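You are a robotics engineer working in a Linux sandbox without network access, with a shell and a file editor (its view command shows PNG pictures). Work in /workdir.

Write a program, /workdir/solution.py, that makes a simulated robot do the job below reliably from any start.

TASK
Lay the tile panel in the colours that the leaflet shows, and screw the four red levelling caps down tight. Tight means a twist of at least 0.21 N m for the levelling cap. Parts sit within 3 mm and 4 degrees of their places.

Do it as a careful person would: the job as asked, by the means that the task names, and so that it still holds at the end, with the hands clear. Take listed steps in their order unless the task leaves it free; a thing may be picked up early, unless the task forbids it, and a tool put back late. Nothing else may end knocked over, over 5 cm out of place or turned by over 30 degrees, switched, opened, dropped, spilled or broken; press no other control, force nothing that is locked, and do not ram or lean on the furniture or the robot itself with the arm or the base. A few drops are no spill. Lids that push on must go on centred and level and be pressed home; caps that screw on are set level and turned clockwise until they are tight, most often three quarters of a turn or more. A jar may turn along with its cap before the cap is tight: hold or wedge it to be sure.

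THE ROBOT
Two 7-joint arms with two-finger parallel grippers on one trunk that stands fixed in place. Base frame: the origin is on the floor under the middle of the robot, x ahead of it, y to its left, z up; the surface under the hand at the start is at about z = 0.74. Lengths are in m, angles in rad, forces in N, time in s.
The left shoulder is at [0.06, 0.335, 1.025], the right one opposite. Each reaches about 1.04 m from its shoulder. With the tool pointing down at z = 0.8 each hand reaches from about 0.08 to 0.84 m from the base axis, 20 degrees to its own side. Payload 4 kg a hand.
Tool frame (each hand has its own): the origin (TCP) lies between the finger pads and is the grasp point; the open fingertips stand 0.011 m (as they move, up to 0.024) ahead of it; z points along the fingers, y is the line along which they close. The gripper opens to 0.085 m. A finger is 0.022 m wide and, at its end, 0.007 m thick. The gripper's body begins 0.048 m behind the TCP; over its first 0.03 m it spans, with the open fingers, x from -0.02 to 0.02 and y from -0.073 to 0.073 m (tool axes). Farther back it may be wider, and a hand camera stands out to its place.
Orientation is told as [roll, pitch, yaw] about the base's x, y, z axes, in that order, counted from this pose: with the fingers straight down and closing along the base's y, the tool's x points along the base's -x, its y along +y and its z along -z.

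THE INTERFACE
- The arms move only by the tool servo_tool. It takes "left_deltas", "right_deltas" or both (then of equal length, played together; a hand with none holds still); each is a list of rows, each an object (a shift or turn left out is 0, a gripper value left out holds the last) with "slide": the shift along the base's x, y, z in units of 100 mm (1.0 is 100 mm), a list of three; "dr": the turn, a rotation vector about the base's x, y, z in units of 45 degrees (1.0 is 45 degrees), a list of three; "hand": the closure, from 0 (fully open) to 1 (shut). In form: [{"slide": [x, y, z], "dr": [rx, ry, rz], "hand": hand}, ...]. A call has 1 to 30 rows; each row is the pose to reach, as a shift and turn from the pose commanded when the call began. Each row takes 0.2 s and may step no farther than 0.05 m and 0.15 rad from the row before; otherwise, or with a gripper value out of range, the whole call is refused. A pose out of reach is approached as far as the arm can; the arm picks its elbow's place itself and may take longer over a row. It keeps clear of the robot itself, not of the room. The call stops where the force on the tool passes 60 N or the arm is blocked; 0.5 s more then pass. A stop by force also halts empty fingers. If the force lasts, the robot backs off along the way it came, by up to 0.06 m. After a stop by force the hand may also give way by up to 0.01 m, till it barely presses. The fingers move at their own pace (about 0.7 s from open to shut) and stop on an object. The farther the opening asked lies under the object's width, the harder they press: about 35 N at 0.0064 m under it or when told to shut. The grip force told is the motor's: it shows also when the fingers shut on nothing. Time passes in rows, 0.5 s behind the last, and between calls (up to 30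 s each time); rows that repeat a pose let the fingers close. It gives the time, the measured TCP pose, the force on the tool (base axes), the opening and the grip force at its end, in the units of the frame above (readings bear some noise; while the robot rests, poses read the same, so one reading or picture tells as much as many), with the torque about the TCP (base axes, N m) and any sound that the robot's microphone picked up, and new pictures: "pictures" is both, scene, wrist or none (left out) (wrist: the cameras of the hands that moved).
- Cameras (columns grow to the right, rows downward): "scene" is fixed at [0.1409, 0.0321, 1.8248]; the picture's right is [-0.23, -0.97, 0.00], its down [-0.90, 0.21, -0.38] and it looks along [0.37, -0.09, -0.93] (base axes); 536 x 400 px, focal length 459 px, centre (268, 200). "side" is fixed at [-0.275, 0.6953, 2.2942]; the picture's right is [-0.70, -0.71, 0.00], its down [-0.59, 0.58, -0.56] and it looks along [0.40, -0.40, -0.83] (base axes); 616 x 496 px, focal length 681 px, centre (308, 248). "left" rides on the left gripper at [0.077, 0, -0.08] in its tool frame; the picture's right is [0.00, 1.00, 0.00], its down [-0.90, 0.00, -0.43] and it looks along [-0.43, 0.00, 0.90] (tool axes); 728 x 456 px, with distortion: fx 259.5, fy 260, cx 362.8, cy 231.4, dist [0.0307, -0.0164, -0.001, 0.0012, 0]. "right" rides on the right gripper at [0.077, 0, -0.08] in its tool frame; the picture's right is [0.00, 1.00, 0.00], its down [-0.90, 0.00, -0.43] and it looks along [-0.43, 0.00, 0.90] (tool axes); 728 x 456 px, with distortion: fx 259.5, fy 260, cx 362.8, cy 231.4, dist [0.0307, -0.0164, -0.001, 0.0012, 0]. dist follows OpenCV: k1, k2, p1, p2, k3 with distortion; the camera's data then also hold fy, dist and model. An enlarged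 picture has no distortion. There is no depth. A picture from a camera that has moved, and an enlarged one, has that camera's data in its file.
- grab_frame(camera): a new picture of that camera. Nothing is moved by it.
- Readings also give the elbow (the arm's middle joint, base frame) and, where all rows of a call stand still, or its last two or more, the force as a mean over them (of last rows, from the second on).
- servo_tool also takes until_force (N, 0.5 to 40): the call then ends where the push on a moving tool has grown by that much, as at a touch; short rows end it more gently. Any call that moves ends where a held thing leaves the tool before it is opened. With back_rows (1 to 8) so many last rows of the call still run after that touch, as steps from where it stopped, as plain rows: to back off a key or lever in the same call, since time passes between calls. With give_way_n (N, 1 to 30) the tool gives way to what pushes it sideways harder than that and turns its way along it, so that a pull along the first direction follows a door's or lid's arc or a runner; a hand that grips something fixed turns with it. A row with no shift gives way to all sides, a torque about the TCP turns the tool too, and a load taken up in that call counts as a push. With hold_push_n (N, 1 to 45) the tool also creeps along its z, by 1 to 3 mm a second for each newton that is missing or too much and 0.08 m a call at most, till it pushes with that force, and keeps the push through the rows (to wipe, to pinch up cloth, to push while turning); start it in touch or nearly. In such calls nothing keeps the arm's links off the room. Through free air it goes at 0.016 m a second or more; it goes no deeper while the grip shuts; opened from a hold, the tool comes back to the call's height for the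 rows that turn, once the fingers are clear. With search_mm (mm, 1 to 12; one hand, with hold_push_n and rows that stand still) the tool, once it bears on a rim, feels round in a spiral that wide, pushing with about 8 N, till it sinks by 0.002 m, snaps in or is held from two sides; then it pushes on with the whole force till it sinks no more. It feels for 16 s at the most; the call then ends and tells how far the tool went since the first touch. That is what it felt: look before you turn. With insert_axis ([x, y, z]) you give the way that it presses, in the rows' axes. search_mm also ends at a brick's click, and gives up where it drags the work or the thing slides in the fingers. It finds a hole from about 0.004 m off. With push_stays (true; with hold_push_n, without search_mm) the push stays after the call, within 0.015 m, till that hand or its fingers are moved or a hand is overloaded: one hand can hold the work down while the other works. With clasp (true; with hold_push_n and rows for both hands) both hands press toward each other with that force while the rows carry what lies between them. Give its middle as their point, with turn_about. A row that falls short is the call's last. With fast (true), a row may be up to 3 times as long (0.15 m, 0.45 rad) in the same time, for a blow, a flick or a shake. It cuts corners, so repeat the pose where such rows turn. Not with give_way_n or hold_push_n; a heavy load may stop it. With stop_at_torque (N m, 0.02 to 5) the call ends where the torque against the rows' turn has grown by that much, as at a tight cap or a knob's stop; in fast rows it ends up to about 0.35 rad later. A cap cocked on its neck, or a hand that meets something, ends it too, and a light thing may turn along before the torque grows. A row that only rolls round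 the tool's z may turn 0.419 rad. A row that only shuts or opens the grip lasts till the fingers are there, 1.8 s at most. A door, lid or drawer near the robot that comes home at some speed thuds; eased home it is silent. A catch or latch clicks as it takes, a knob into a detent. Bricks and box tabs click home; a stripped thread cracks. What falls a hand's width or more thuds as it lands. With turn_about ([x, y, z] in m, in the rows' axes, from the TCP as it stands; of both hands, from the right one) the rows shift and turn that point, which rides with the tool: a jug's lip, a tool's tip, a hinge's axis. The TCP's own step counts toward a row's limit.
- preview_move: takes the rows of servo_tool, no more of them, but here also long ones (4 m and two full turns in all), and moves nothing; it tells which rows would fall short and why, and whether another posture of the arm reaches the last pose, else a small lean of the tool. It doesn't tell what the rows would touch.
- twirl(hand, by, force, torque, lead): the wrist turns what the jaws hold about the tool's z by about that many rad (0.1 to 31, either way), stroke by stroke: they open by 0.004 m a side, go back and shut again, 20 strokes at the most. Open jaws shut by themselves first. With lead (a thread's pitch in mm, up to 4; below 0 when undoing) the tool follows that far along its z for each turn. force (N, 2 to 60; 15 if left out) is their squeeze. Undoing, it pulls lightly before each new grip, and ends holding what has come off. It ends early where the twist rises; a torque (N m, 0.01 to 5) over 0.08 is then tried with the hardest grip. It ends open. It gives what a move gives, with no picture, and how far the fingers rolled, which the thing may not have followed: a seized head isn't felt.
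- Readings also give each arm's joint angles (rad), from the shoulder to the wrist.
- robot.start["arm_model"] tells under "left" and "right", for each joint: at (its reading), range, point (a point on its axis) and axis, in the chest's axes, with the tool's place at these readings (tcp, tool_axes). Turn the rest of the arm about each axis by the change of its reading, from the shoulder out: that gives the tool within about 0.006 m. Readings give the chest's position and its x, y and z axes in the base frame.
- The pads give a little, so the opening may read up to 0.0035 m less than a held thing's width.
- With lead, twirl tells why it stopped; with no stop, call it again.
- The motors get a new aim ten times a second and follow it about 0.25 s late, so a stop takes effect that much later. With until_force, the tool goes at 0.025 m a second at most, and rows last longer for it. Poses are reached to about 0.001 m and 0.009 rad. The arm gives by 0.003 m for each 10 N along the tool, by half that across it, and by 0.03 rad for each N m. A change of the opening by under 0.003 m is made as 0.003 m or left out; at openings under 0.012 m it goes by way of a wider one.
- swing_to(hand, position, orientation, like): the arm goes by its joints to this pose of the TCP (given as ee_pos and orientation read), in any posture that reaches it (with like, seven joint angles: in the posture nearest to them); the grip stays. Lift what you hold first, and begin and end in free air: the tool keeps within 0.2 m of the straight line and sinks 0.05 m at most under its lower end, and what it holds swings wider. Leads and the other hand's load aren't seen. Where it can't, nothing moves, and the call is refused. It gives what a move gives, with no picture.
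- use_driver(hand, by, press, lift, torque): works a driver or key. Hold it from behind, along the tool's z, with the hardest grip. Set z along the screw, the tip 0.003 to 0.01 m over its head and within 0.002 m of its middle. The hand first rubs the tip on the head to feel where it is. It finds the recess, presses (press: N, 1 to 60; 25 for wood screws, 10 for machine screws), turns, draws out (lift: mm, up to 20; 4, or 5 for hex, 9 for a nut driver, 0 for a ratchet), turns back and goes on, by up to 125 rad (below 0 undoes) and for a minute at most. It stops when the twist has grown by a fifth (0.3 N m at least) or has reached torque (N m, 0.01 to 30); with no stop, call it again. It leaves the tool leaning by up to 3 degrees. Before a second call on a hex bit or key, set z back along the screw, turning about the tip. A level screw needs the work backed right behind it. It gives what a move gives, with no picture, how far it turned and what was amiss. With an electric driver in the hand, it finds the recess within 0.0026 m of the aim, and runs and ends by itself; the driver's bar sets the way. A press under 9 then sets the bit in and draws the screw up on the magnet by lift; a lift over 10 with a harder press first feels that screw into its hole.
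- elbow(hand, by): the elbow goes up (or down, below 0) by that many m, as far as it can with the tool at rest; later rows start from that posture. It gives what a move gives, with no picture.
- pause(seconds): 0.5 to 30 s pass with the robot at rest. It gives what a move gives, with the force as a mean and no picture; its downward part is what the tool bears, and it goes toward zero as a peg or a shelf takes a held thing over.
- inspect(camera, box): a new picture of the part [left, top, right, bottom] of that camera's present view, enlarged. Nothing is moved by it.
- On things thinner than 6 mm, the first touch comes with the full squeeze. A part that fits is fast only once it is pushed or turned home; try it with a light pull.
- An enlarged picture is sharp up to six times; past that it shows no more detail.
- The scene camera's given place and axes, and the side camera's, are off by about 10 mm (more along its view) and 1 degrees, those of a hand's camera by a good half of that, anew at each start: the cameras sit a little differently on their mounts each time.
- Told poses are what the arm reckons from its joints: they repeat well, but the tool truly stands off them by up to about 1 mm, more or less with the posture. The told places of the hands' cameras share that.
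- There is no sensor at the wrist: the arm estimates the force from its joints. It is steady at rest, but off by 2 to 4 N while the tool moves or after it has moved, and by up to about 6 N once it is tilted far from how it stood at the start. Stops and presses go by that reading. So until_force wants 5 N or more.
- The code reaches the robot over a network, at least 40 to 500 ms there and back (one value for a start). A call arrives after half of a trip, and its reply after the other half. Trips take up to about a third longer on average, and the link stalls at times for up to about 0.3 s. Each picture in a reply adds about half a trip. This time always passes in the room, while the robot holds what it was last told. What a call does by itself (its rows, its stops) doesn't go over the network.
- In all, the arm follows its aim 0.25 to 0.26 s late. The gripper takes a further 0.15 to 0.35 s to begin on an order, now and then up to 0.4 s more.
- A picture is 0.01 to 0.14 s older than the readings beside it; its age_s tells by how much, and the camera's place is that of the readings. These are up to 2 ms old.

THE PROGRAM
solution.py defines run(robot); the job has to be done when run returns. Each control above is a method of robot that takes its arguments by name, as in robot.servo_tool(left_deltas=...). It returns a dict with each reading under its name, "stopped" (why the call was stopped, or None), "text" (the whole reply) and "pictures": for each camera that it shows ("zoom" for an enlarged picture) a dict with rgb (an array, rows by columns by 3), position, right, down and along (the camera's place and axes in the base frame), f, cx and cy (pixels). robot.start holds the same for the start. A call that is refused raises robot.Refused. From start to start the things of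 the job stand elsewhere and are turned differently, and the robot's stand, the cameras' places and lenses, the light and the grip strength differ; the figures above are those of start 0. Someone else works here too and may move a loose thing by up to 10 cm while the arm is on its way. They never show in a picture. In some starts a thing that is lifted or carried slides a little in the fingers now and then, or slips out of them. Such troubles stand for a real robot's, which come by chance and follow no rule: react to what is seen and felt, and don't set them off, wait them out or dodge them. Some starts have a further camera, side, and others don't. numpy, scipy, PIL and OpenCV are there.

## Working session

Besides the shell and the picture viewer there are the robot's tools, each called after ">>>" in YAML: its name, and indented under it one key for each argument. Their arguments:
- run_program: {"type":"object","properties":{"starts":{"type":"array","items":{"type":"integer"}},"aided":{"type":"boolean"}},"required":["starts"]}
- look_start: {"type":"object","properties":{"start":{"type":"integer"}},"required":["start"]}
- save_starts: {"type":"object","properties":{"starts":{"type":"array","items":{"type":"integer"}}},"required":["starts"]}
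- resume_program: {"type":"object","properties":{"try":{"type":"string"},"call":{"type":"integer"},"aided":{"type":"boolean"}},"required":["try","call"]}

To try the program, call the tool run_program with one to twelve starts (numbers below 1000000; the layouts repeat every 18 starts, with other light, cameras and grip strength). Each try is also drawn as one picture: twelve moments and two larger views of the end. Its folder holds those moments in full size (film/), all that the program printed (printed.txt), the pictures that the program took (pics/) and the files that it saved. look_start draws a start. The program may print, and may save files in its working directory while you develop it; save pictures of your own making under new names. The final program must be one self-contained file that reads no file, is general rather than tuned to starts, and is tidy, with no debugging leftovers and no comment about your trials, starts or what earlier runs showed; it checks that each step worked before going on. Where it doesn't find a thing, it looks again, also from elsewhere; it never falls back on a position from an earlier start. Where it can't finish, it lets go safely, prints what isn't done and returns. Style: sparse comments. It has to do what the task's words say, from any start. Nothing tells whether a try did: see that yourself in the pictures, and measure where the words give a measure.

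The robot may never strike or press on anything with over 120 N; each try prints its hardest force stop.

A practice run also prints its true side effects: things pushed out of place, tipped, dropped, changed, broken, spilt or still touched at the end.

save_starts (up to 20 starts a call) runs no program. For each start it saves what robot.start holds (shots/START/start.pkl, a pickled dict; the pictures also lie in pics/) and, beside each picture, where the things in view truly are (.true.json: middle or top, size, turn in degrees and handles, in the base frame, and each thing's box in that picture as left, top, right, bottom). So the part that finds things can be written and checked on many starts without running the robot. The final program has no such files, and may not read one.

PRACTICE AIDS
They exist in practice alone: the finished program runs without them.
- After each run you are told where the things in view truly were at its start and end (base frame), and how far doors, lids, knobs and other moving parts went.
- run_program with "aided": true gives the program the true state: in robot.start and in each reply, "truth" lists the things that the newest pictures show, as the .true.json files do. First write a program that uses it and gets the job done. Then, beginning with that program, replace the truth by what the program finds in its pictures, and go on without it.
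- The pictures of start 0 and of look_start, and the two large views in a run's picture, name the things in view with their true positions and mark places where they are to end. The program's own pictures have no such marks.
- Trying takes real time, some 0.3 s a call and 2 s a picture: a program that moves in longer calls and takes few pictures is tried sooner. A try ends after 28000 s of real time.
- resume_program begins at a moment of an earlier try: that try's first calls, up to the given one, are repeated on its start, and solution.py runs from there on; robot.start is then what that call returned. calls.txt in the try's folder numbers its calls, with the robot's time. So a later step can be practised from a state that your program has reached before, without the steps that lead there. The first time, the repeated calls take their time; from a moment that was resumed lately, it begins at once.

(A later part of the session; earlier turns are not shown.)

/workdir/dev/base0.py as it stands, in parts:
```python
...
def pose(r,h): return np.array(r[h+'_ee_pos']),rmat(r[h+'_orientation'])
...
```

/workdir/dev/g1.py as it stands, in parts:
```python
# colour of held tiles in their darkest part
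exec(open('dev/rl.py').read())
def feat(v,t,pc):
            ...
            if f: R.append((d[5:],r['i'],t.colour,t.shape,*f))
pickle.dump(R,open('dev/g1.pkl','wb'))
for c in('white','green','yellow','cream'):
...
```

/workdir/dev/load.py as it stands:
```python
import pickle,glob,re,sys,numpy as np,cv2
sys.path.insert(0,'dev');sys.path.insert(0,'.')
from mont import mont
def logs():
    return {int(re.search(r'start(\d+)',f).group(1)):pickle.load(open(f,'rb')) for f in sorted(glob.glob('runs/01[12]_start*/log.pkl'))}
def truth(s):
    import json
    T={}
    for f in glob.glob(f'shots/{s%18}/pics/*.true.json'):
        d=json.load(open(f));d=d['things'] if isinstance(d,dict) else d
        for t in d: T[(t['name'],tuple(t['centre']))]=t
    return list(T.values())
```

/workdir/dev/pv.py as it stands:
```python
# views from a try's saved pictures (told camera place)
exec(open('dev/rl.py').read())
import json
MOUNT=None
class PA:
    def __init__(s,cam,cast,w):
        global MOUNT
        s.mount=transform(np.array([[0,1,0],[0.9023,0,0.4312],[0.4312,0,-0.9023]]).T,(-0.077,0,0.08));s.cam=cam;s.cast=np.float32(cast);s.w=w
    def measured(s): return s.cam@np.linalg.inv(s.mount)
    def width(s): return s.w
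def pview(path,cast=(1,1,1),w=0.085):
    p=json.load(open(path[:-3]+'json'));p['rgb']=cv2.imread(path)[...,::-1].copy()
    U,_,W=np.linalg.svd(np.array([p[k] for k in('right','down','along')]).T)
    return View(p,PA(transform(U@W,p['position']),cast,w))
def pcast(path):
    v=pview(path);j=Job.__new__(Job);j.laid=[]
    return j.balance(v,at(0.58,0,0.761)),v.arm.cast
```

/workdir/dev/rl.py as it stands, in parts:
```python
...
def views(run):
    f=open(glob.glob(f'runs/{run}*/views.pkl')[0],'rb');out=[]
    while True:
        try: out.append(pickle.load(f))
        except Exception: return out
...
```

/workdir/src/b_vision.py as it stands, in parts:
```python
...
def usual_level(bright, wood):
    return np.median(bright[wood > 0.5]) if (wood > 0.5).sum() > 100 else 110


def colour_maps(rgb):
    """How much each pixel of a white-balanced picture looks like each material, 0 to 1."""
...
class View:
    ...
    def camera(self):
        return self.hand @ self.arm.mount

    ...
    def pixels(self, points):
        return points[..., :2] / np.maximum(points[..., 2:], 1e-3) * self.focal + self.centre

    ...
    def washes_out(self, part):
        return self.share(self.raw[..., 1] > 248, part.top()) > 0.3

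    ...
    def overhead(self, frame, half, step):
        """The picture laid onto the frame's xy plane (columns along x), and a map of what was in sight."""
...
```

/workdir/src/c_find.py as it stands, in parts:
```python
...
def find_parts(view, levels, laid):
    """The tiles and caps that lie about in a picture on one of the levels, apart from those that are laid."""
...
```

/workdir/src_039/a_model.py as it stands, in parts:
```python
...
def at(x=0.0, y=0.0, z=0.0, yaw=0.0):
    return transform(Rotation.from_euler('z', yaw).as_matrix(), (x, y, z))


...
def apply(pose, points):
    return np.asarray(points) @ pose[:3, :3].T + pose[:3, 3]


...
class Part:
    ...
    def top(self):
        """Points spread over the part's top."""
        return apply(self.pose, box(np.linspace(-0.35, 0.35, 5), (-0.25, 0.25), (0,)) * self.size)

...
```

```bash
cd /workdir; cat > dev/t4.py <<'E'
exec(open('dev/pv.py').read())
D='runs/046_start3040/pics/'
b,cast=pcast(D+'029_left.png');print(cast)
for n in('009','011','029','060','063','065','077','099','120','123'):
    v=pview(D+n+'_left.png',cast)
    P=find_parts(v,(0.74,0.749),[]);o=[]
    for p in P:
        if p.pose[1,3]>0.25 and p.pose[0,3]<0.8:
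            w=v.pixels(apply(np.linalg.inv(v.camera),p.top())).astype('f4');c=np.median(cv2.remap(v.raw,w[None],None,cv2.INTER_LINEAR)[0],0)
            o.append('%s %.2f q%.2f %s%s'%(p.colour[0]+p.shape[0],p.pose[0,3],p.share,'W' if v.washes_out(p) else '',c.round().astype(int)))
    rgb,seen=v.overhead(at(*v.camera[:2,3],0.758),(0.45,0.45),0.003);level=usual_level(rgb.mean(-1),colour_maps(rgb)['wood'])
    print(n,'level %.0f'%level,' | '.join(o))
E
python3 dev/t4.py
```

```text
[1.0635879 1.024562  0.9118502]
009 level 197 wl 0.72 q0.81 W[254 254 254] | wl 0.63 q0.87 W[255 255 206] | wh 0.57 q0.81 W[255 255 203] | wl 0.49 q0.84 W[255 255 255]
011 level 203 wl 0.72 q0.82 W[255 255 255] | wl 0.63 q0.89 W[255 255 214] | wl 0.56 q0.85 W[254 253 208] | wl 0.49 q0.80 W[254 254 254]
029 level 167 gl 0.62 q0.95 W[254 254 188] | gl 0.56 q0.90 W[255 255 183] | wh 0.48 q0.70 W[254 255 254]
060 level 192 wl 0.72 q0.83 W[255 255 255] | wl 0.63 q0.89 W[254 254 203] | wl 0.49 q0.82 W[254 254 254] | wh 0.16 q0.56 [237 225 207]
063 level 204 wh 0.72 q0.66 W[255 254 254] | wh 0.67 q0.53 W[255 255 219] | wl 0.62 q0.85 W[255 255 230] | wl 0.56 q0.84 W[255 255 218] | wl 0.49 q0.80 W[255 255 255]
065 level 168 gl 0.62 q0.95 W[254 254 190] | gl 0.56 q0.93 W[254 254 183] | wh 0.48 q0.71 W[254 254 254]
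077 level 200 wh 0.68 q0.51 W[253 254 212] | wl 0.62 q0.85 W[254 253 220] | wl 0.56 q0.94 W[253 253 208] | wl 0.49 q0.86 W[254 254 254]
099 level 190 gl 0.62 q0.74 W[253 254 189] | wh 0.72 q0.85 W[254 254 254] | wl 0.50 q0.71 W[254 254 254]
120 level 177 wl 0.72 q0.93 W[255 255 255]
123 level 189 wl 0.72 q0.85 W[254 254 254]
```

```bash
cd /workdir; cat > dev/t4.py <<'E'
exec(open('dev/rl.py').read())
R=pickle.load(open('dev/g1.pkl','rb'))
for r in sorted((r for r in R if r[2]=='white'),key=lambda r:r[5]-r[4])[:8]+sorted((r for r in R if r[2]=='cream'),key=lambda r:r[4]-r[5])[:4]:
    v=views(r[0])[r[1]];p=v['read'][v['hand']+'_ee_pos']
    T=[(t['name'],t['tilt']) for t in v['truth'] or [] if np.linalg.norm(np.subtract(t['centre'],p))<0.05]
    print(r[:4],np.round(r[4:7],3),'diff %.3f'%(r[4]-r[5]),T)
E
python3 dev/t4.py
```

```text
('033_start227', 39, 'white', 'half') [ 0.074 -0.097 97.17 ] diff 0.171 [('white half tile', 166)]
('033_start2060', 106, 'white', 'long') [  0.073  -0.091 161.776] diff 0.164 [('white wall tile', 172)]
('022_start224', 40, 'white', 'half') [  0.048  -0.075 120.555] diff 0.123 [('white half tile', 0)]
('023_start232', 38, 'white', 'half') [  0.052  -0.066 126.344] diff 0.118 [('white half tile', 0)]
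('022_start232', 29, 'white', 'half') [  0.049  -0.062 128.2  ] diff 0.111 [('white half tile', 0)]
('022_start232', 27, 'white', 'half') [  0.046  -0.064 135.314] diff 0.110 [('white half tile', 0)]
('024_start317', 31, 'white', 'half') [  0.048  -0.06  144.989] diff 0.109 []
('023_start232', 45, 'white', 'half') [  0.048  -0.056 141.109] diff 0.104 [('white half tile', 0)]
('034_start2060', 66, 'cream', 'border') [  0.072  -0.088 133.478] diff 0.160 [('blue border tile', 180)]
('033_start2066', 24, 'cream', 'long') [  0.08   -0.082 163.544] diff 0.163 [('white wall tile', 164)]
('033_start2011', 45, 'cream', 'half') [  0.083  -0.084 220.214] diff 0.167 []
('034_start2056', 62, 'cream', 'border') [  0.084  -0.088 176.459] diff 0.172 [('blue border tile', 179)]
```

```bash
cd /workdir; wc -l src/*; cat src/a_model.py src/b_vision.py
```

```text
  240 src/a_model.py
  263 src/b_vision.py
  131 src/c_find.py
   65 src/d_leaflet.py
  139 src/e_arm.py
  690 src/f_job.py
 1528 total
"""Lay the tile panel that the leaflet shows and screw its four levelling caps down tight."""
import copy
import itertools
from collections import namedtuple

import cv2
import numpy as np
from scipy.optimize import least_squares
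from scipy.spatial.transform import Rotation

# Poses are 4 x 4 matrices. A part's origin is the middle of its top, x along its length.
# A tile that lies face down is 'cream'. A border tile on its side is an 'edge', with y toward the glaze.
# The board's origin is the middle of the plate's top, x along the batten, y away from it.
TABLE_Z = 0.74
SUPPLY_TOP = 0.009
PLATE_TOP = 0.021
PLATE_HALF = np.array([0.162, 0.108])
BATTEN_Y, BATTEN_WIDTH, BATTEN_TOP = -0.099, 0.018, 0.005
STUD_TOP, SPACER_TOP, GLAZE = 0.026, 0.006, 0.0078
TOPPLED, LYING = 0.75, 1.71
PITCH, LOBE, FREE_TURNS, TORQUE = 0.0015, np.pi / 3, 3.5, 0.3
STUDS = [(0.0, -0.0325), (-0.0725, 0.0175), (0.0725, 0.0175), (0.0, 0.0675)]
SIZES = {'long': (0.14, 0.045, 0.012), 'half': (0.0675, 0.045, 0.012),
         'border': (0.14, 0.02, 0.012), 'edge': (0.14, 0.012, 0.02), 'cap': (0.033, 0.033, 0.025),
         'board': (0.33, 0.216, PLATE_TOP), 'stud': (0.005, 0.005, STUD_TOP)}
SEATS = [('long', -0.0725, -0.0575), ('long', 0.0725, -0.0575),
         ('half', -0.10875, -0.0075), ('long', 0.0, -0.0075), ('half', 0.10875, -0.0075),
         ('long', -0.0725, 0.0425), ('long', 0.0725, 0.0425),
         ('border', -0.0725, 0.08), ('border', 0.0725, 0.08)]
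SPACERS = [(s * x, y, False) for s in (-1, 1) for x in (0.04, 0.092, 0.128)
           for y in (-0.0825, -0.0325, 0.0175, 0.0675, 0.0925)]
SPACERS += [(s * 0.145, y, True) for s in (-1, 1) for y in (-0.0575, -0.0075, 0.0425, 0.08)]
SPACERS += [(0.0, -0.0575, True), (0.0, 0.0425, True), (-0.0725, -0.0075, True), (0.0725, -0.0075, True)]
TILE_COLOURS = ('green', 'white', 'yellow', 'blue')
SHAPES = {'green': ('long', 'half'), 'white': ('long', 'half'), 'yellow': ('long',), 'blue': ('border', 'edge'),
          'red': ('cap',), 'cream': ('long', 'half', 'border')}

# The leaflet's inks as shares of the paper's red, green and blue.
INKS = {'green': (0.56, 0.6, 0.42), 'white': (0.83, 0.81, 0.75), 'yellow': (0.75, 0.58, 0.29), 'blue': (0.29, 0.35, 0.45)}

# Mixes of red, green and blue that are higher on a thing than on what lies around it.
KEYS = {'green': (-0.7, 1.5, -0.4), 'white': (0.0, 0.1, 0.7), 'yellow': (0.7, 0.5, -0.5),
        'blue': (-0.8, 0.0, 1.0), 'red': (0.7, -0.7, 0.0), 'hole': (-0.8, 0.0, 0.0),
        'cream': (0.1, 0.1, 0.5), 'spacer': (0.25, 0.3, 0.25), 'plate': (-1.2, 0.0, 1.0)}

# The hand's frame is at the tool point, z up the wrist, x away from the camera.
FULL_OPENING = 0.085
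WRIST = 0.31
REACH = 0.728
HAND_OUTLINE = [(-0.1, -0.045, 0.06), (-0.1, 0.045, 0.06), (0, -0.07, 0.04), (0, 0.07, 0.04), (0.05, 0, 0.08)]
LEAFLET_LEAN = 0.36
SQUEEZE = 0.0075
HOVER = 0.038
MOST_LEAN = 0.96
TIPPING = 0.74

# The stretch of table between the arms where parts are handed over.
MAP_MIDDLE, MAP_HALF, MAP_STEP = (0.55, 0.0), (0.3, 0.35), 0.003

Solid = namedtuple('Solid', 'points key')


class Stuck(Exception):
    """The job cannot go on."""


class Dropped(Exception):
    """A part has left the fingers."""


def transform(rotation, position):
    pose = np.eye(4)
    pose[:3, :3], pose[:3, 3] = rotation, position
    return pose


def at(x=0.0, y=0.0, z=0.0, yaw=0.0):
    return transform(Rotation.from_euler('z', yaw).as_matrix(), (x, y, z))


def nudge(step):
    return transform(Rotation.from_rotvec(step[3:]).as_matrix(), step[:3])


def pitched(angle):
    return nudge([0, 0, 0, 0, angle, 0])


def rolled_over(angle):
    return nudge([0, 0, 0, angle, 0, 0])


def pitch_of(pose):
    return np.arctan2(pose[0, 2], pose[2, 2])


def step_of(pose):
    return np.r_[pose[:3, 3], Rotation.from_matrix(pose[:3, :3]).as_rotvec()]


def apply(pose, points):
    return np.asarray(points) @ pose[:3, :3].T + pose[:3, 3]


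def wrap(angle, period=2 * np.pi):
    return (angle + period / 2) % period - period / 2


def yaw_of(pose):
    return np.arctan2(pose[1, 0] - pose[0, 1], pose[0, 0] + pose[1, 1])


def tilt_of(pose):
    return np.arccos(np.clip(pose[2, 2], -1, 1))


def heading_of(pose):
    """The direction in which a pose leans."""
    return np.arctan2(pose[1, 2], pose[0, 2])


def levelled(pose):
    return at(*pose[:3, 3], yaw_of(pose))


def apart(a, b):
    return np.linalg.norm(a[:2, 3] - b[:2, 3])


def box(xs, ys, zs):
    return np.array(list(itertools.product(xs, ys, zs)))


def bevelled(xs, ys, depth, bevel):
    inward = np.array([bevel, -bevel])
    return np.vstack([box(xs, ys, (-depth, -bevel)), box(xs + inward, ys + inward, (0,))])


def drum(radius, heights, sides=24):
    turn = np.arange(sides) * 2 * np.pi / sides
    return np.array([(radius * np.cos(a), radius * np.sin(a), z) for a in turn for z in heights])


def moved(solids, pose):
    return [Solid(apply(pose, s.points), s.key) for s in solids]


class Part:
    def __init__(self, colour, shape, pose, share=0.0):
        self.colour, self.shape, self.pose, self.share = colour, shape, pose, share
        self.size = np.array(SIZES[shape])
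        self.girth = 0.0245 if shape == 'cap' else self.size[1]

    def __str__(self):
        return 'levelling cap' if self.shape == 'cap' else f'{self.colour} {self.shape} tile'

    def like(self, other):
        return (self.colour, self.shape) == (other.colour, other.shape)

    def served_by(self, other):
        """Whether the other part is like this one, or may prove so once it is turned face up."""
        return self.like(other) or (other.colour, other.shape) in (('cream', self.shape), (self.colour, 'edge'))

    def placed(self, pose, share=0.0):
        return Part(self.colour, self.shape, pose, share)

    def within(self, frame):
        return self.placed(frame @ self.pose, self.share)

    def top(self):
        """Points spread over the part's top."""
        return apply(self.pose, box(np.linspace(-0.35, 0.35, 5), (-0.25, 0.25), (0,)) * self.size)

    def overlaps(self, other):
        return max((self.clearance(other.top()) <= 0).mean(), (other.clearance(self.top()) <= 0).mean()) > 0.4

    def cover(self):
        """A solid that hides the part and its rim."""
        xs, ys = np.outer(self.size[:2] / 2 + 0.002, (-1, 1))
        return Solid(apply(self.pose, box(xs, ys, (-self.size[2], 0.001))), None)

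    def solids(self):
        if self.shape == 'cap':
            flange = np.vstack([drum(0.0165, (-0.025, -0.023)), drum(0.0115, (-0.017,))])
            hole = [Solid(drum(0.0022, (0,), 8), 'hole')] if tilt_of(self.pose) < TOPPLED else []
            return [Solid(flange, 'red'), Solid(drum(0.0121, (-0.017, 0)), 'red')] + hole
        xs, ys = np.outer(self.size[:2] / 2 - (0.0005, 0.0002), (-1, 1))
        if self.shape == 'edge':
            seam = ys[1] - GLAZE
            return [Solid(box(xs, (ys[0], seam), (-0.001, 0)), 'cream'), Solid(box(xs, (seam, ys[1]), (-0.001, 0)), self.colour)]
        return [Solid(bevelled(xs, ys, 0.001, 0.0006), self.colour)]

    def flanks(self):
        """A tile with its glazed sides, which merge with the top where the light falls on them."""
        xs, ys = np.outer(self.size[:2] / 2, (-1, 1))
        if self.shape == 'edge':
            return [Solid(box(xs, (ys[1] - 0.001, ys[1]), (-self.size[2], 0)), self.colour)] + self.solids()
        return [Solid(bevelled(xs, ys, 0.006, 0.0012), self.colour)]

    def clearance(self, points):
        """How far the points lie from the part's footprint."""
        local = apply(np.linalg.inv(levelled(self.pose)), points)[..., :2]
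        if self.shape == 'cap':
            return np.linalg.norm(local, axis=-1) - self.size[0] / 2
        return np.linalg.norm(np.maximum(abs(local) - self.size[:2] / 2, 0), axis=-1)


def board_solids(laid):
    """The board and the parts on it. A solid without a key only hides what is behind it."""
    x, y = np.outer(PLATE_HALF, (-1, 1))
    solids = [Solid(bevelled(x, (BATTEN_Y, y[1] + 0.0007), 0.009, 0.0012), 'plate'),
              Solid(box(1.02 * x, (y[0], y[0] + BATTEN_WIDTH), (-0.009, BATTEN_TOP)), None)]
    for u, v, across in SPACERS:
        ends = (-0.006, 0.006) if across else (-0.007, 0.007)
        ridge = np.vstack([box(ends, (-0.002, 0.002), (0, 0.003)), box(ends, (-0.0003, 0.0003), (SPACER_TOP,))])
        bare = all(part.clearance([u, v, 0]) > 0.004 for part in laid)
        solids.append(Solid(apply(at(u, v, 0, across * np.pi / 2), ridge), 'spacer' if bare else None))
    for part in laid:
        if part.shape != 'cap':
            solids += moved(part.solids(), part.pose)
    solids += [Solid(drum(0.0025, (0, STUD_TOP), 6) + (u, v, 0), None) for u, v in STUDS]
    solids += [Solid(apply(part.pose, drum(0.018, (-0.025, 0.002), 12)), None) for part in laid if part.shape == 'cap']
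    return solids


def fingertip(width):
    """How far the fingertips stand ahead of the tool point at this opening."""
    return np.interp(width, (0, 0.02, 0.03, 0.045, 0.065, 0.085), (0.0237, 0.024, 0.0235, 0.0218, 0.0177, 0.011))


def gripper_solids(width):
    tip = -fingertip(width)
    shapes = [box((-0.017, 0.02), (-0.05, 0.05), (0.047, 0.07))]
    for side in (-1, 1):
        shapes.append(box((-0.012, 0.012), side * (width / 2 + np.array([-0.001, 0.009])), (tip - 0.001, tip + 0.04)))
        shapes.append(np.vstack([box((-0.015, 0.015), side * (width / 2 + np.array([0.004, 0.018])), (tip + 0.032,)),
                                 box((-0.016, 0.02), side * (width / 4 + np.array([0.005, 0.048])), (0.038, 0.06))]))
    return [Solid(points, None) for points in shapes]


def ramp(value, width):
    return np.clip(value / width + 0.5, 0, 1)


def usual_level(bright, wood):
    return np.median(bright[wood > 0.5]) if (wood > 0.5).sum() > 100 else 110


def colour_maps(rgb):
    """How much each pixel of a white-balanced picture looks like each material, 0 to 1."""
    log = np.log(rgb + 2)
    warm, cool = log[..., 0] - log[..., 1], log[..., 2] - log[..., 1]
    bright = rgb.mean(-1)
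    lit = ramp(bright - 35, 20)
    wood = ramp(warm - 0.05, 0.04) * ramp(0.33 - warm, 0.1) * ramp(-0.04 - cool, 0.04) * ramp(cool + 0.33, 0.08) * lit
    level = usual_level(bright, wood)
    grey = ramp(cool - warm + 0.11, 0.06) * ramp(0.2 + warm - cool, 0.1) * ramp(cool + 0.09, 0.05)
    pale = ramp(bright - min(1.35 * level, 190), 20)
    ochre = ramp(warm - 0.55 * cool - 0.165, 0.04)
    vivid = np.maximum(ramp(bright - level, 20), ramp(-0.55 - cool, 0.08) * ramp(bright - 0.55 * level, 20))
    clay = ramp(0.21 + cool - warm, 0.04) * ramp(0.1 + warm - cool, 0.04) * ramp(warm + 0.005, 0.03)
    return {'green': ramp(0.02 - warm, 0.05) * ramp(-0.08 - cool, 0.05) * (1 - ochre) * lit,
            'yellow': ramp(-0.31 - cool, 0.08) * ochre * ramp(0.36 - warm, 0.1) * vivid,
            'blue': ramp(cool - warm - 0.22, 0.14) * lit,
            'red': ramp(warm - 0.42, 0.2) * ramp(cool + 0.45, 0.1) * ramp(rgb[..., 0] - 50, 30),
            'cream': clay * ramp(bright - min(1.2 * level, 180), 20),
            'white': grey * pale, 'plate': grey * (1 - pale) * lit, 'wood': wood}


def without_shade(rgb, step):
    """An overhead picture, brightened where the wood around shows that it lies in shade."""
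    bright, wood = rgb.mean(-1), colour_maps(rgb)['wood']
    level = usual_level(bright, wood)
    light, weight = (cv2.GaussianBlur(layer, (0, 0), 0.015 / step) for layer in (wood * bright, wood))
    local = (light + 0.05 * level) / (weight + 0.05)
    return rgb * np.clip(0.85 * level / local, 1, 2)[..., None]


class View:
    """A hand camera's picture, undistorted and white-balanced, with the hand's pose at that moment."""

    def __init__(self, picture, arm):
        self.arm, self.hand = arm, arm.measured()
        self.hiding = moved(gripper_solids(arm.width()), self.hand)
        if arm.mount is None:
            told = transform(np.array([picture[k] for k in ('right', 'down', 'along')]).T, picture['position'])
            arm.mount = np.linalg.inv(self.hand) @ told
        self.focal = np.array([picture['f'], picture.get('fy', picture['f'])])
        self.centre = np.array([picture['cx'], picture['cy']])
        self.raw = picture['rgb'].astype(np.float32)
        self.shape = self.raw.shape[:2]
        if picture.get('dist') is not None:
            lens = np.array([[self.focal[0], 0, self.centre[0]], [0, self.focal[1], self.centre[1]], [0, 0, 1]])
            maps = cv2.initUndistortRectifyMap(lens, np.array(picture['dist']), None, lens, self.shape[::-1], cv2.CV_32FC1)
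            self.raw = cv2.remap(self.raw, *maps, cv2.INTER_CUBIC, borderMode=cv2.BORDER_REPLICATE).clip(0, 255)

    @property
    def rgb(self):
        return self.raw / self.arm.cast

    @property
    def camera(self):
        return self.hand @ self.arm.mount

    def behind(self, parts):
        """The same picture without what these parts cover."""
        view = copy.copy(self)
        view.hiding = self.hiding + [part.cover() for part in parts]
        return view

    def pixels(self, points):
        return points[..., :2] / np.maximum(points[..., 2:], 1e-3) * self.focal + self.centre

    def contour(self, points):
        """The corners of a convex solid's silhouette, in order. All points are in the camera's frame."""
        near = 0.015
        front, back = points[points[:, 2] > near], points[points[:, 2] <= near]
        if len(front) < 2:
            return front[:0]
        cuts = [a + (b - a) * (a[2] - near) / (a[2] - b[2]) for a in front for b in back]
        points = np.vstack([front] + cuts)
        return points[cv2.convexHull(self.pixels(points).astype(np.float32), returnPoints=False).ravel()]

    def paint(self, solids):
        """A map of which solid shows at each pixel, later ones on top, and each solid's contour."""
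        labels = np.full(self.shape, -1, np.int32)
        solids = moved(solids + self.hiding, np.linalg.inv(self.camera))
        contours = [self.contour(s.points) for s in solids]
        for index, contour in enumerate(contours):
            if len(contour) > 2:
                cv2.fillConvexPoly(labels, np.round(self.pixels(contour) * 4).astype(np.int32), index, shift=2)
        return labels, contours

    def share(self, mask, points):
        """The share of the points that fall on a mask of the picture."""
        where = self.pixels(apply(np.linalg.inv(self.camera), points)).astype(np.float32)
        return cv2.remap(mask.astype(np.uint8), where[None], None, cv2.INTER_NEAREST).mean()

    def washes_out(self, part):
        return self.share(self.raw[..., 1] > 248, part.top()) > 0.3

    def shows_back(self, tile):
        """Whether a pale tile shows the cream of its back rather than a white glaze."""
        rgb, seen = self.overhead(tile.pose, tile.size[:2] * 0.35, 0.003)
        red, _, blue = rgb[seen].sum(axis=0)
        return tile.shape == 'border' or red > 1.075 * blue

    def takes_in(self, part):
        """Whether all of a part at this pose would be in sight, and near enough to be made out."""
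        ends = apply(part.pose, box((-1, 1), (0,), (0,)) * (part.size[0] / 2 + 0.008))
        sights = self.camera[:3, 3] - ends
        return self.share(self.paint([])[0] < 0, ends) == 1 and np.all(np.linalg.norm(sights, axis=1) < 1.75 * sights[:, 2])

    def overhead(self, frame, half, step):
        """The picture laid onto the frame's xy plane (columns along x), and a map of what was in sight."""
        xs, ys = (np.arange(-round(h / step), round(h / step) + 1) * step for h in half)
        grid = np.stack(np.broadcast_arrays(xs, ys[:, None], 0.0), -1)
        points = apply(np.linalg.inv(self.camera) @ frame, grid)
        where = self.pixels(points).astype(np.float32)
        free = (self.paint([])[0] < 0).astype(np.uint8)
        seen = (cv2.remap(free, where, None, cv2.INTER_NEAREST) > 0) & (points[..., 2] > 0.02)
        camera = apply(np.linalg.inv(frame), self.camera[:3, 3])
        seen &= np.linalg.norm(grid - camera, axis=-1) < 2.1 * abs(camera[2])
        rgb = cv2.GaussianBlur(np.minimum(self.rgb, 255 / self.arm.cast.max()), (0, 0), 0.6)
        return cv2.remap(rgb, where, None, cv2.INTER_LINEAR) * seen[..., None], seen

    def edges(self, solids, pose, spread):
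        """Match the solids' silhouettes with edges in the picture.

        Returns points on the solids, the planes through the camera in which their edges were seen,
        weights, and how many points should have been in sight.
        """
        labels, contours = self.paint(moved(solids, pose))
        rows = []
        for index, (solid, contour) in enumerate(zip(solids, contours)):
            if solid.key is None or len(contour) < 3:
                continue
            for a, b in zip(contour, np.roll(contour, -1, 0)):
                run = np.diff(self.pixels(np.array([a, b])), axis=0)[0]
                if np.hypot(*run) > 2:
                    count = int(np.clip(np.linalg.norm(b - a) / 0.003, 1, 80))
                    rows += [(*(a + (b - a) * (k + 0.5) / count), *run / np.hypot(*run), index, count) for k in range(count)]
        rows = np.array(rows).reshape(-1, 7)
        where = self.pixels(rows[:, :3])
        inside = np.all((where > 8) & (where < np.array(self.shape[::-1]) - 9), axis=1)
        rows, where = rows[inside], where[inside]
        outward, owner = rows[:, [4, 3]] * (1, -1), rows[:, 5].astype(int)
        keys = np.array([s.key or '' for s in solids] + [''] * (len(contours) - len(solids) + 1))
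        clear = np.ones(len(rows), bool)
        for offset in (-1.5, 2, 4):
            other = labels[tuple(np.round(where + offset * outward).astype(int).T[::-1])]
            clear &= (other <= owner) & ((offset < 0) | (keys[other] != 'red') | (keys[owner] != 'red'))
        rows, where, outward, owner = rows[clear], where[clear], outward[clear], owner[clear]
        if not len(rows):
            return np.zeros((0, 3)), np.zeros((0, 3)), np.zeros(0), 0

        window = np.maximum(spread * self.focal[0] / rows[:, 2], 0.8)
        offsets = np.arange(-2 * int(2.5 * window.max() + 4), 2 * int(2.5 * window.max() + 4) + 1) / 2
        line = where[:, None] + outward[:, None] * offsets[:, None]
        rgb = self.rgb
        profile = sum(cv2.remap(rgb, (line + k * rows[:, None, 3:5]).astype(np.float32), None, cv2.INTER_LINEAR,
                                borderMode=cv2.BORDER_REPLICATE) for k in (-0.8, 0, 0.8)) / 3
        signal = np.einsum('ijk,ik->ij', profile, np.array([KEYS[k] for k in keys[owner]]))
        fall = -2 * np.gradient(cv2.GaussianBlur(signal, (9, 1), 1.3), axis=1)
        peaks = (fall > np.roll(fall, 1, 1)) & (fall >= np.roll(fall, -1, 1))
        best = np.argmax((fall * peaks * np.exp(-0.5 * (offsets / window[:, None]) ** 2))[:, 1:-1], axis=1) + 1
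        before, peak, after = (fall[np.arange(len(best)), best + k] for k in (-1, 0, 1))
        shift = offsets[best] + 0.25 * (before - after) / np.minimum(before - 2 * peak + after, -1e-6)
        found = (peak > 3) & (abs(shift) < 2.5 * window)

        rays = np.c_[(where + outward * shift[:, None] - self.centre) / self.focal, np.ones(len(rows))]
        planes = np.cross(rays, np.c_[rows[:, 3:5], np.zeros(len(rows))])
        planes /= np.linalg.norm(planes, axis=1)[:, None]
        weights = np.minimum(peak / 10, 1) / np.sqrt(rows[:, 6]) * np.minimum(0.15 / rows[:, 2], 1) ** 2
        points = apply(np.linalg.inv(pose) @ self.camera, rows[:, :3])
        return points[found], planes[found], weights[found], len(rows)

    def fit(self, solids, guess, slack, spread):
        """Refine a pose, given its slack (x, y, z, roll, pitch, yaw). Returns it with the share of edges that agree."""
        step, stiffness = np.zeros(6), np.diag((0.0005 / np.array(slack)) ** 2)
        into_camera = np.linalg.inv(self.camera) @ guess
        for spread in np.geomspace(spread, 0.0005, 5):
            points, planes, weights, expected = self.edges(solids, guess @ nudge(step), spread)
            if len(points) < 8:
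                return guess, 0.0
            for _ in range(4):
                pose = into_camera @ nudge(step)
                miss = np.sum(apply(pose, points) * planes, axis=1)
                normals = planes @ pose[:3, :3]
                slope = np.c_[normals, np.cross(points, normals)]
                weighted = slope.T * weights / (1 + (miss / spread) ** 2)
                change = np.linalg.solve(weighted @ slope + stiffness, -weighted @ miss - stiffness @ step)
                step = step_of(nudge(step) @ nudge(change))
        placed = apply(into_camera @ nudge(step), points)
        miss = np.sum(placed * planes, axis=1) / np.maximum(0.0008, 1.1 * placed[:, 2] / self.focal[0])
        return guess @ nudge(step), np.exp(-miss ** 2).sum() / expected


def best_match(picture, pattern, yaws):
    """Where and at which yaw a pattern correlates best: score, offset from the middle in pixels, yaw."""
    size = int(np.hypot(*pattern.shape[:2])) | 1
    middle = (np.array(pattern.shape[1::-1]) - 1) / 2
    best = (-np.inf, None, None)
    for yaw in yaws:
        turn = cv2.getRotationMatrix2D(tuple(middle), -np.degrees(yaw), 1)
        turn[:, 2] += size // 2 - middle
        scores = cv2.matchTemplate(picture, cv2.warpAffine(pattern, turn, (size, size)), cv2.TM_CCORR)
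        _, score, _, corner = cv2.minMaxLoc(scores)
        if score > best[0]:
            best = (score, corner - (np.array(scores.shape[::-1]) - 1) / 2, yaw)
    return best


def board_pattern(laid, step):
    """The board from above in three layers: plate, spacers, laid tiles."""
    half = PLATE_HALF + 0.015
    xs, ys = (np.arange(-round(h / step), round(h / step) + 1) * step for h in half)
    grid = np.stack(np.broadcast_arrays(xs, ys[:, None], 0.0), -1)
    plate = (abs(xs) < PLATE_HALF[0]) & ((ys > BATTEN_Y + BATTEN_WIDTH / 2) & (ys < PLATE_HALF[1]))[:, None]
    tiles = sum((part.clearance(grid) <= 0 for part in laid), np.zeros(plate.shape)) > 0
    spacers = np.zeros(plate.shape)
    for u, v, across in SPACERS:
        reach = (0.0025, 0.006) if across else (0.007, 0.0025)
        spacers += np.exp(-((grid[..., 0] - u) / reach[0]) ** 2 - ((grid[..., 1] - v) / reach[1]) ** 2)
    layers = [np.where(plate & ~tiles, 1.0, -1.0), 40 * spacers * ~tiles, 2.0 * tiles]
    return (np.dstack(layers) / plate.size).astype(np.float32)


def find_board(view, around, radius, laid):
    """The board's rough pose within the radius around a pose at the plate's height."""
    pose = at(*around[:3, 3])
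    for step, reach, yaws in ((0.003, radius, np.arange(0, 360, 3)), (0.0012, 0.01, np.arange(-3, 3.1, 0.5))):
        half = np.linalg.norm(PLATE_HALF + 0.02) + reach
        rgb, seen = view.overhead(pose @ at(z=0.003), (half, half), step)
        maps = colour_maps(rgb)
        grey = rgb.min(-1)
        ground = cv2.morphologyEx(grey, cv2.MORPH_OPEN, np.ones((int(0.012 / step) | 1,) * 2, np.uint8))
        specks = np.clip((grey - ground) / (ground + 20) * 2, 0, 1) * (ground > 25)
        tiles = np.clip(sum(maps[colour] for colour in TILE_COLOURS), 0, 1)
        layers = np.dstack([2 * maps['plate'] - 1, specks, 2 * tiles - 1]) * seen[..., None]
        _, offset, yaw = best_match(layers.astype(np.float32), board_pattern(laid, step), np.radians(yaws))
        pose = pose @ at(*offset * step, 0, yaw)
    return pose


def calibrate(views, poses):
    """The camera's true place on the hand and the board's pose, from several views of the board."""
    solids = board_solids([])
    matches = [view.edges(solids, pose, 0.0005) for view, pose in zip(views, poses)]
    start = levelled(poses[0])

    def unpack(x):
        return views[0].arm.mount @ nudge(x[:6]), start @ at(*x[6:])

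    def misses(x):
        mount, board = unpack(x)
        found = [np.sum(apply(np.linalg.inv(view.hand @ mount) @ board, points) * planes, axis=1) * np.sqrt(weights)
                 for view, (points, planes, weights, _) in zip(views, matches)]
        return np.concatenate(found)

    return unpack(least_squares(misses, np.zeros(10), loss='soft_l1', f_scale=0.0002, x_scale=0.01).x)
```

```bash
cd /workdir; cat src/c_find.py
```

```text
def likeliest(fits):
    return max(fits, key=lambda fit: fit.share)


def along_sight(view, pose, z):
    """The pose slid along the camera's line of sight to the given height."""
    camera = view.camera[:3, 3]
    return transform(pose[:3, :3], camera + (pose[:3, 3] - camera) * (z - camera[2]) / (pose[2, 3] - camera[2]))


def refined(view, part, solids, slack, spreads, penalty=0.0):
    pose = part.pose
    for spread in spreads:
        pose, share = view.fit(solids, pose, slack, spread)
    return part.placed(pose, share - penalty)


def fit_tile(view, tile, levels):
    """Fit a tile near its rough pose: flat on one of the levels, unless the picture shows one edge propped up."""
    models = (tile.solids(), tile.flanks())
    starts = [tile.placed(along_sight(view, tile.pose, level + tile.size[2])) for level in levels]
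    flat = likeliest(refined(view, start, solids, (0.01, 0.01, 1e-4, 5e-4, 5e-4, 0.1), [0.004]) for start in starts for solids in models)
    if flat.share > 0.85:
        return flat
    free = likeliest(refined(view, flat, solids, (0.01, 0.01, 0.005, 0.2, 0.2, 0.1), [0.004, 0.0015]) for solids in models)
    free.share -= 0.12 if abs(free.pose[2, :2]) @ tile.size[:2] > 0.004 else 0.3
    return likeliest([flat, free])


def fit_cap(view, cap, levels):
    """Fit a cap near its rough pose: upright on one of the levels, else leaning or on its side."""
    up = at(z=cap.size[2] / 2)

    def fitted(middle, slack, spreads, penalty=0.0):
        start = cap.placed(middle @ up)
        return refined(view, start, start.solids(), slack, spreads, penalty)

    middles = [along_sight(view, cap.pose @ np.linalg.inv(up), level + up[2, 3]) for level in levels]
    best = likeliest(fitted(middle, (0.01, 0.01, 1e-4, 5e-4, 5e-4, 1e-4), [0.004]) for middle in middles)
    if best.share > 0.72:
        return best
    middle = best.pose @ np.linalg.inv(up)
    starts = [middle] + [middle @ at(yaw=k * np.pi / 3) @ pitched(0.5) for k in range(6)]
    starts += [middles[0] @ at(yaw=k * np.pi / 4) @ pitched(LYING) for k in range(8)]
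    best = likeliest([best] + [fitted(start, (0.01, 0.01, 0.005, 0.2, 0.2, 1e-4), [0.004, 0.0015], 0.12) for start in starts])
    if tilt_of(best.pose) > TOPPLED:
        middle = at(*apply(best.pose, -up[:3, 3]), heading_of(best.pose)) @ pitched(LYING)
        slack = (2e-4, 0.01, 0.01, 0.2, 0.01, 1e-4)
        best = likeliest([best] + [fitted(along_sight(view, middle, level + 0.014), slack, [0.003]) for level in levels])
        best.pose = at(*best.pose[:3, 3], heading_of(best.pose)) @ pitched(tilt_of(best.pose))
    return best


def fit_border(view, strip, levels):
    """Fit a border tile near a blue strip: flat, unless the picture shows it standing on a long edge."""
    flat = fit_tile(view, Part(strip.colour, 'border', strip.pose), levels)
    if flat.share > 0.85:
        return flat
    starts = [Part(strip.colour, 'edge', strip.pose @ at(yaw=yaw) @ at(y=y)) for yaw in (0, np.pi) for y in (-0.002, -0.008)]
    standing = likeliest(fit_tile(view, start, levels) for start in starts)
    standing.share -= 0.04
    return likeliest([flat, standing])


def fit_part(view, part, levels):
    return (fit_cap if part.shape == 'cap' else fit_tile)(view, part, levels)


def fit_held(view, part):
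    """Fit a part between the fingers, in the hand's frame. It may have slid along the pads or swung about them."""
    solids = part.solids() if part.shape == 'cap' else part.flanks() + part.solids()
    start = part.within(view.hand)
    fits = [refined(view, start.placed(start.pose @ at(x)), solids, (0.01, 0.001, 1e-4, 1e-4, 5e-4, 0.002), [0.0015])
            for x in (0, -0.003, 0.003, -0.006, 0.006)]
    if likeliest(fits).share < 0.75:
        fits += [refined(view, start.placed(start.pose @ nudge([x, 0, z, 0, pitch, 0])), solids,
                         (0.01, 0.0005, 0.003, 1e-4, 0.1, 0.002), [0.004, 0.0015], 0.25)
                 for x, z, pitch in itertools.product((0, -0.012, 0.012), (0, -0.004), (0, -0.15, 0.15))]
    return likeliest(fits).within(np.linalg.inv(view.hand))


def match_part(part, layer, step):
    """A part's rough pose in an overhead colour layer that is centred on part.pose, or None."""
    half = part.size[:2] / 2
    xs, ys = (np.arange(-round(h / step), round(h / step) + 1) * step for h in half + 0.008)
    if part.shape == 'cap':
        bump = np.exp(-(xs ** 2 + ys[:, None] ** 2) / 0.013 ** 2)
        score, offset, _ = best_match(layer, (bump / bump.sum()).astype(np.float32), [0])
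        return part.placed(part.pose @ at(*offset * step, half[0] * 0.7)) if score > 0.3 else None
    outside = np.maximum(abs(xs) - half[0], abs(ys[:, None]) - half[1])
    inner, ring = outside < 0, outside > 0.001
    pattern = (inner / inner.sum() - ring / ring.sum()).astype(np.float32)
    score, offset, yaw = best_match(layer, pattern, np.radians(np.arange(0, 180, 3)))
    return part.placed(part.pose @ at(*offset * step, 0, yaw)) if score > 1.1 else None


def find_parts(view, levels, laid):
    """The tiles and caps that lie about in a picture on one of the levels, apart from those that are laid."""
    height = view.camera[2, 3] - levels[0]
    step, half = height / 220, min(0.45, 1.6 * height)
    frame = at(*view.camera[:2, 3], np.mean(levels) + 0.014, yaw_of(view.hand))
    rgb, in_sight = view.overhead(frame, (half, half), step)
    maps, margin, parts = colour_maps(without_shade(rgb, step)), int(0.1 / step), []
    for colour, shapes in SHAPES.items():
        known = [part for part in laid if part.colour == ('white' if colour == 'cream' else colour)]
        seen = view.behind(known).overhead(frame, (half, half), step)[1] if known else in_sight
        mask = ((maps[colour] > 0.5) & seen).astype(np.uint8)
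        mask = cv2.morphologyEx(mask, cv2.MORPH_OPEN, np.ones((int((0.005 if colour == 'blue' else 0.009) / step) | 1,) * 2))
        count, labels, stats, _ = cv2.connectedComponentsWithStats(mask)
        for index in range(1, count):
            left, top, wide, high, area = stats[index]
            if not 0.0005 < area * step ** 2 < 0.025:
                continue
            own = cv2.dilate((labels == index).astype(np.uint8), np.ones((5, 5))) > 0
            layer = np.pad((2 * maps[colour] * own - 1) * seen, margin).astype(np.float32)
            layer = layer[top:top + high + 2 * margin, left:left + wide + 2 * margin]
            middle = frame @ at(*(np.array([left + (wide - 1) / 2, top + (high - 1) / 2]) - (len(seen) - 1) / 2) * step)
            xs, ys = ((np.arange(n) - (n - 1) / 2) * step for n in layer.shape[::-1])
            grid = apply(middle, np.stack(np.broadcast_arrays(xs, ys[:, None], 0.0), -1))
            for shape in shapes:
                while (layer > 0).sum() * step ** 2 > 0.55 * SIZES[shape][0] * SIZES[shape][1]:
                    part = match_part(Part(colour, shape, middle), layer, step)
                    if part is None:
                        break
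                    layer[part.clearance(grid) < 0.008] = -1
                    if view.takes_in(part):
                        parts.append((fit_border if colour == 'blue' else fit_part)(view, part, levels))
    return [part for part in parts if part.share > (0.75 if part.colour == 'cream' else 0.5)
            and (part.colour not in ('white', 'cream') or (part.colour == 'cream') == view.shows_back(part))]
```

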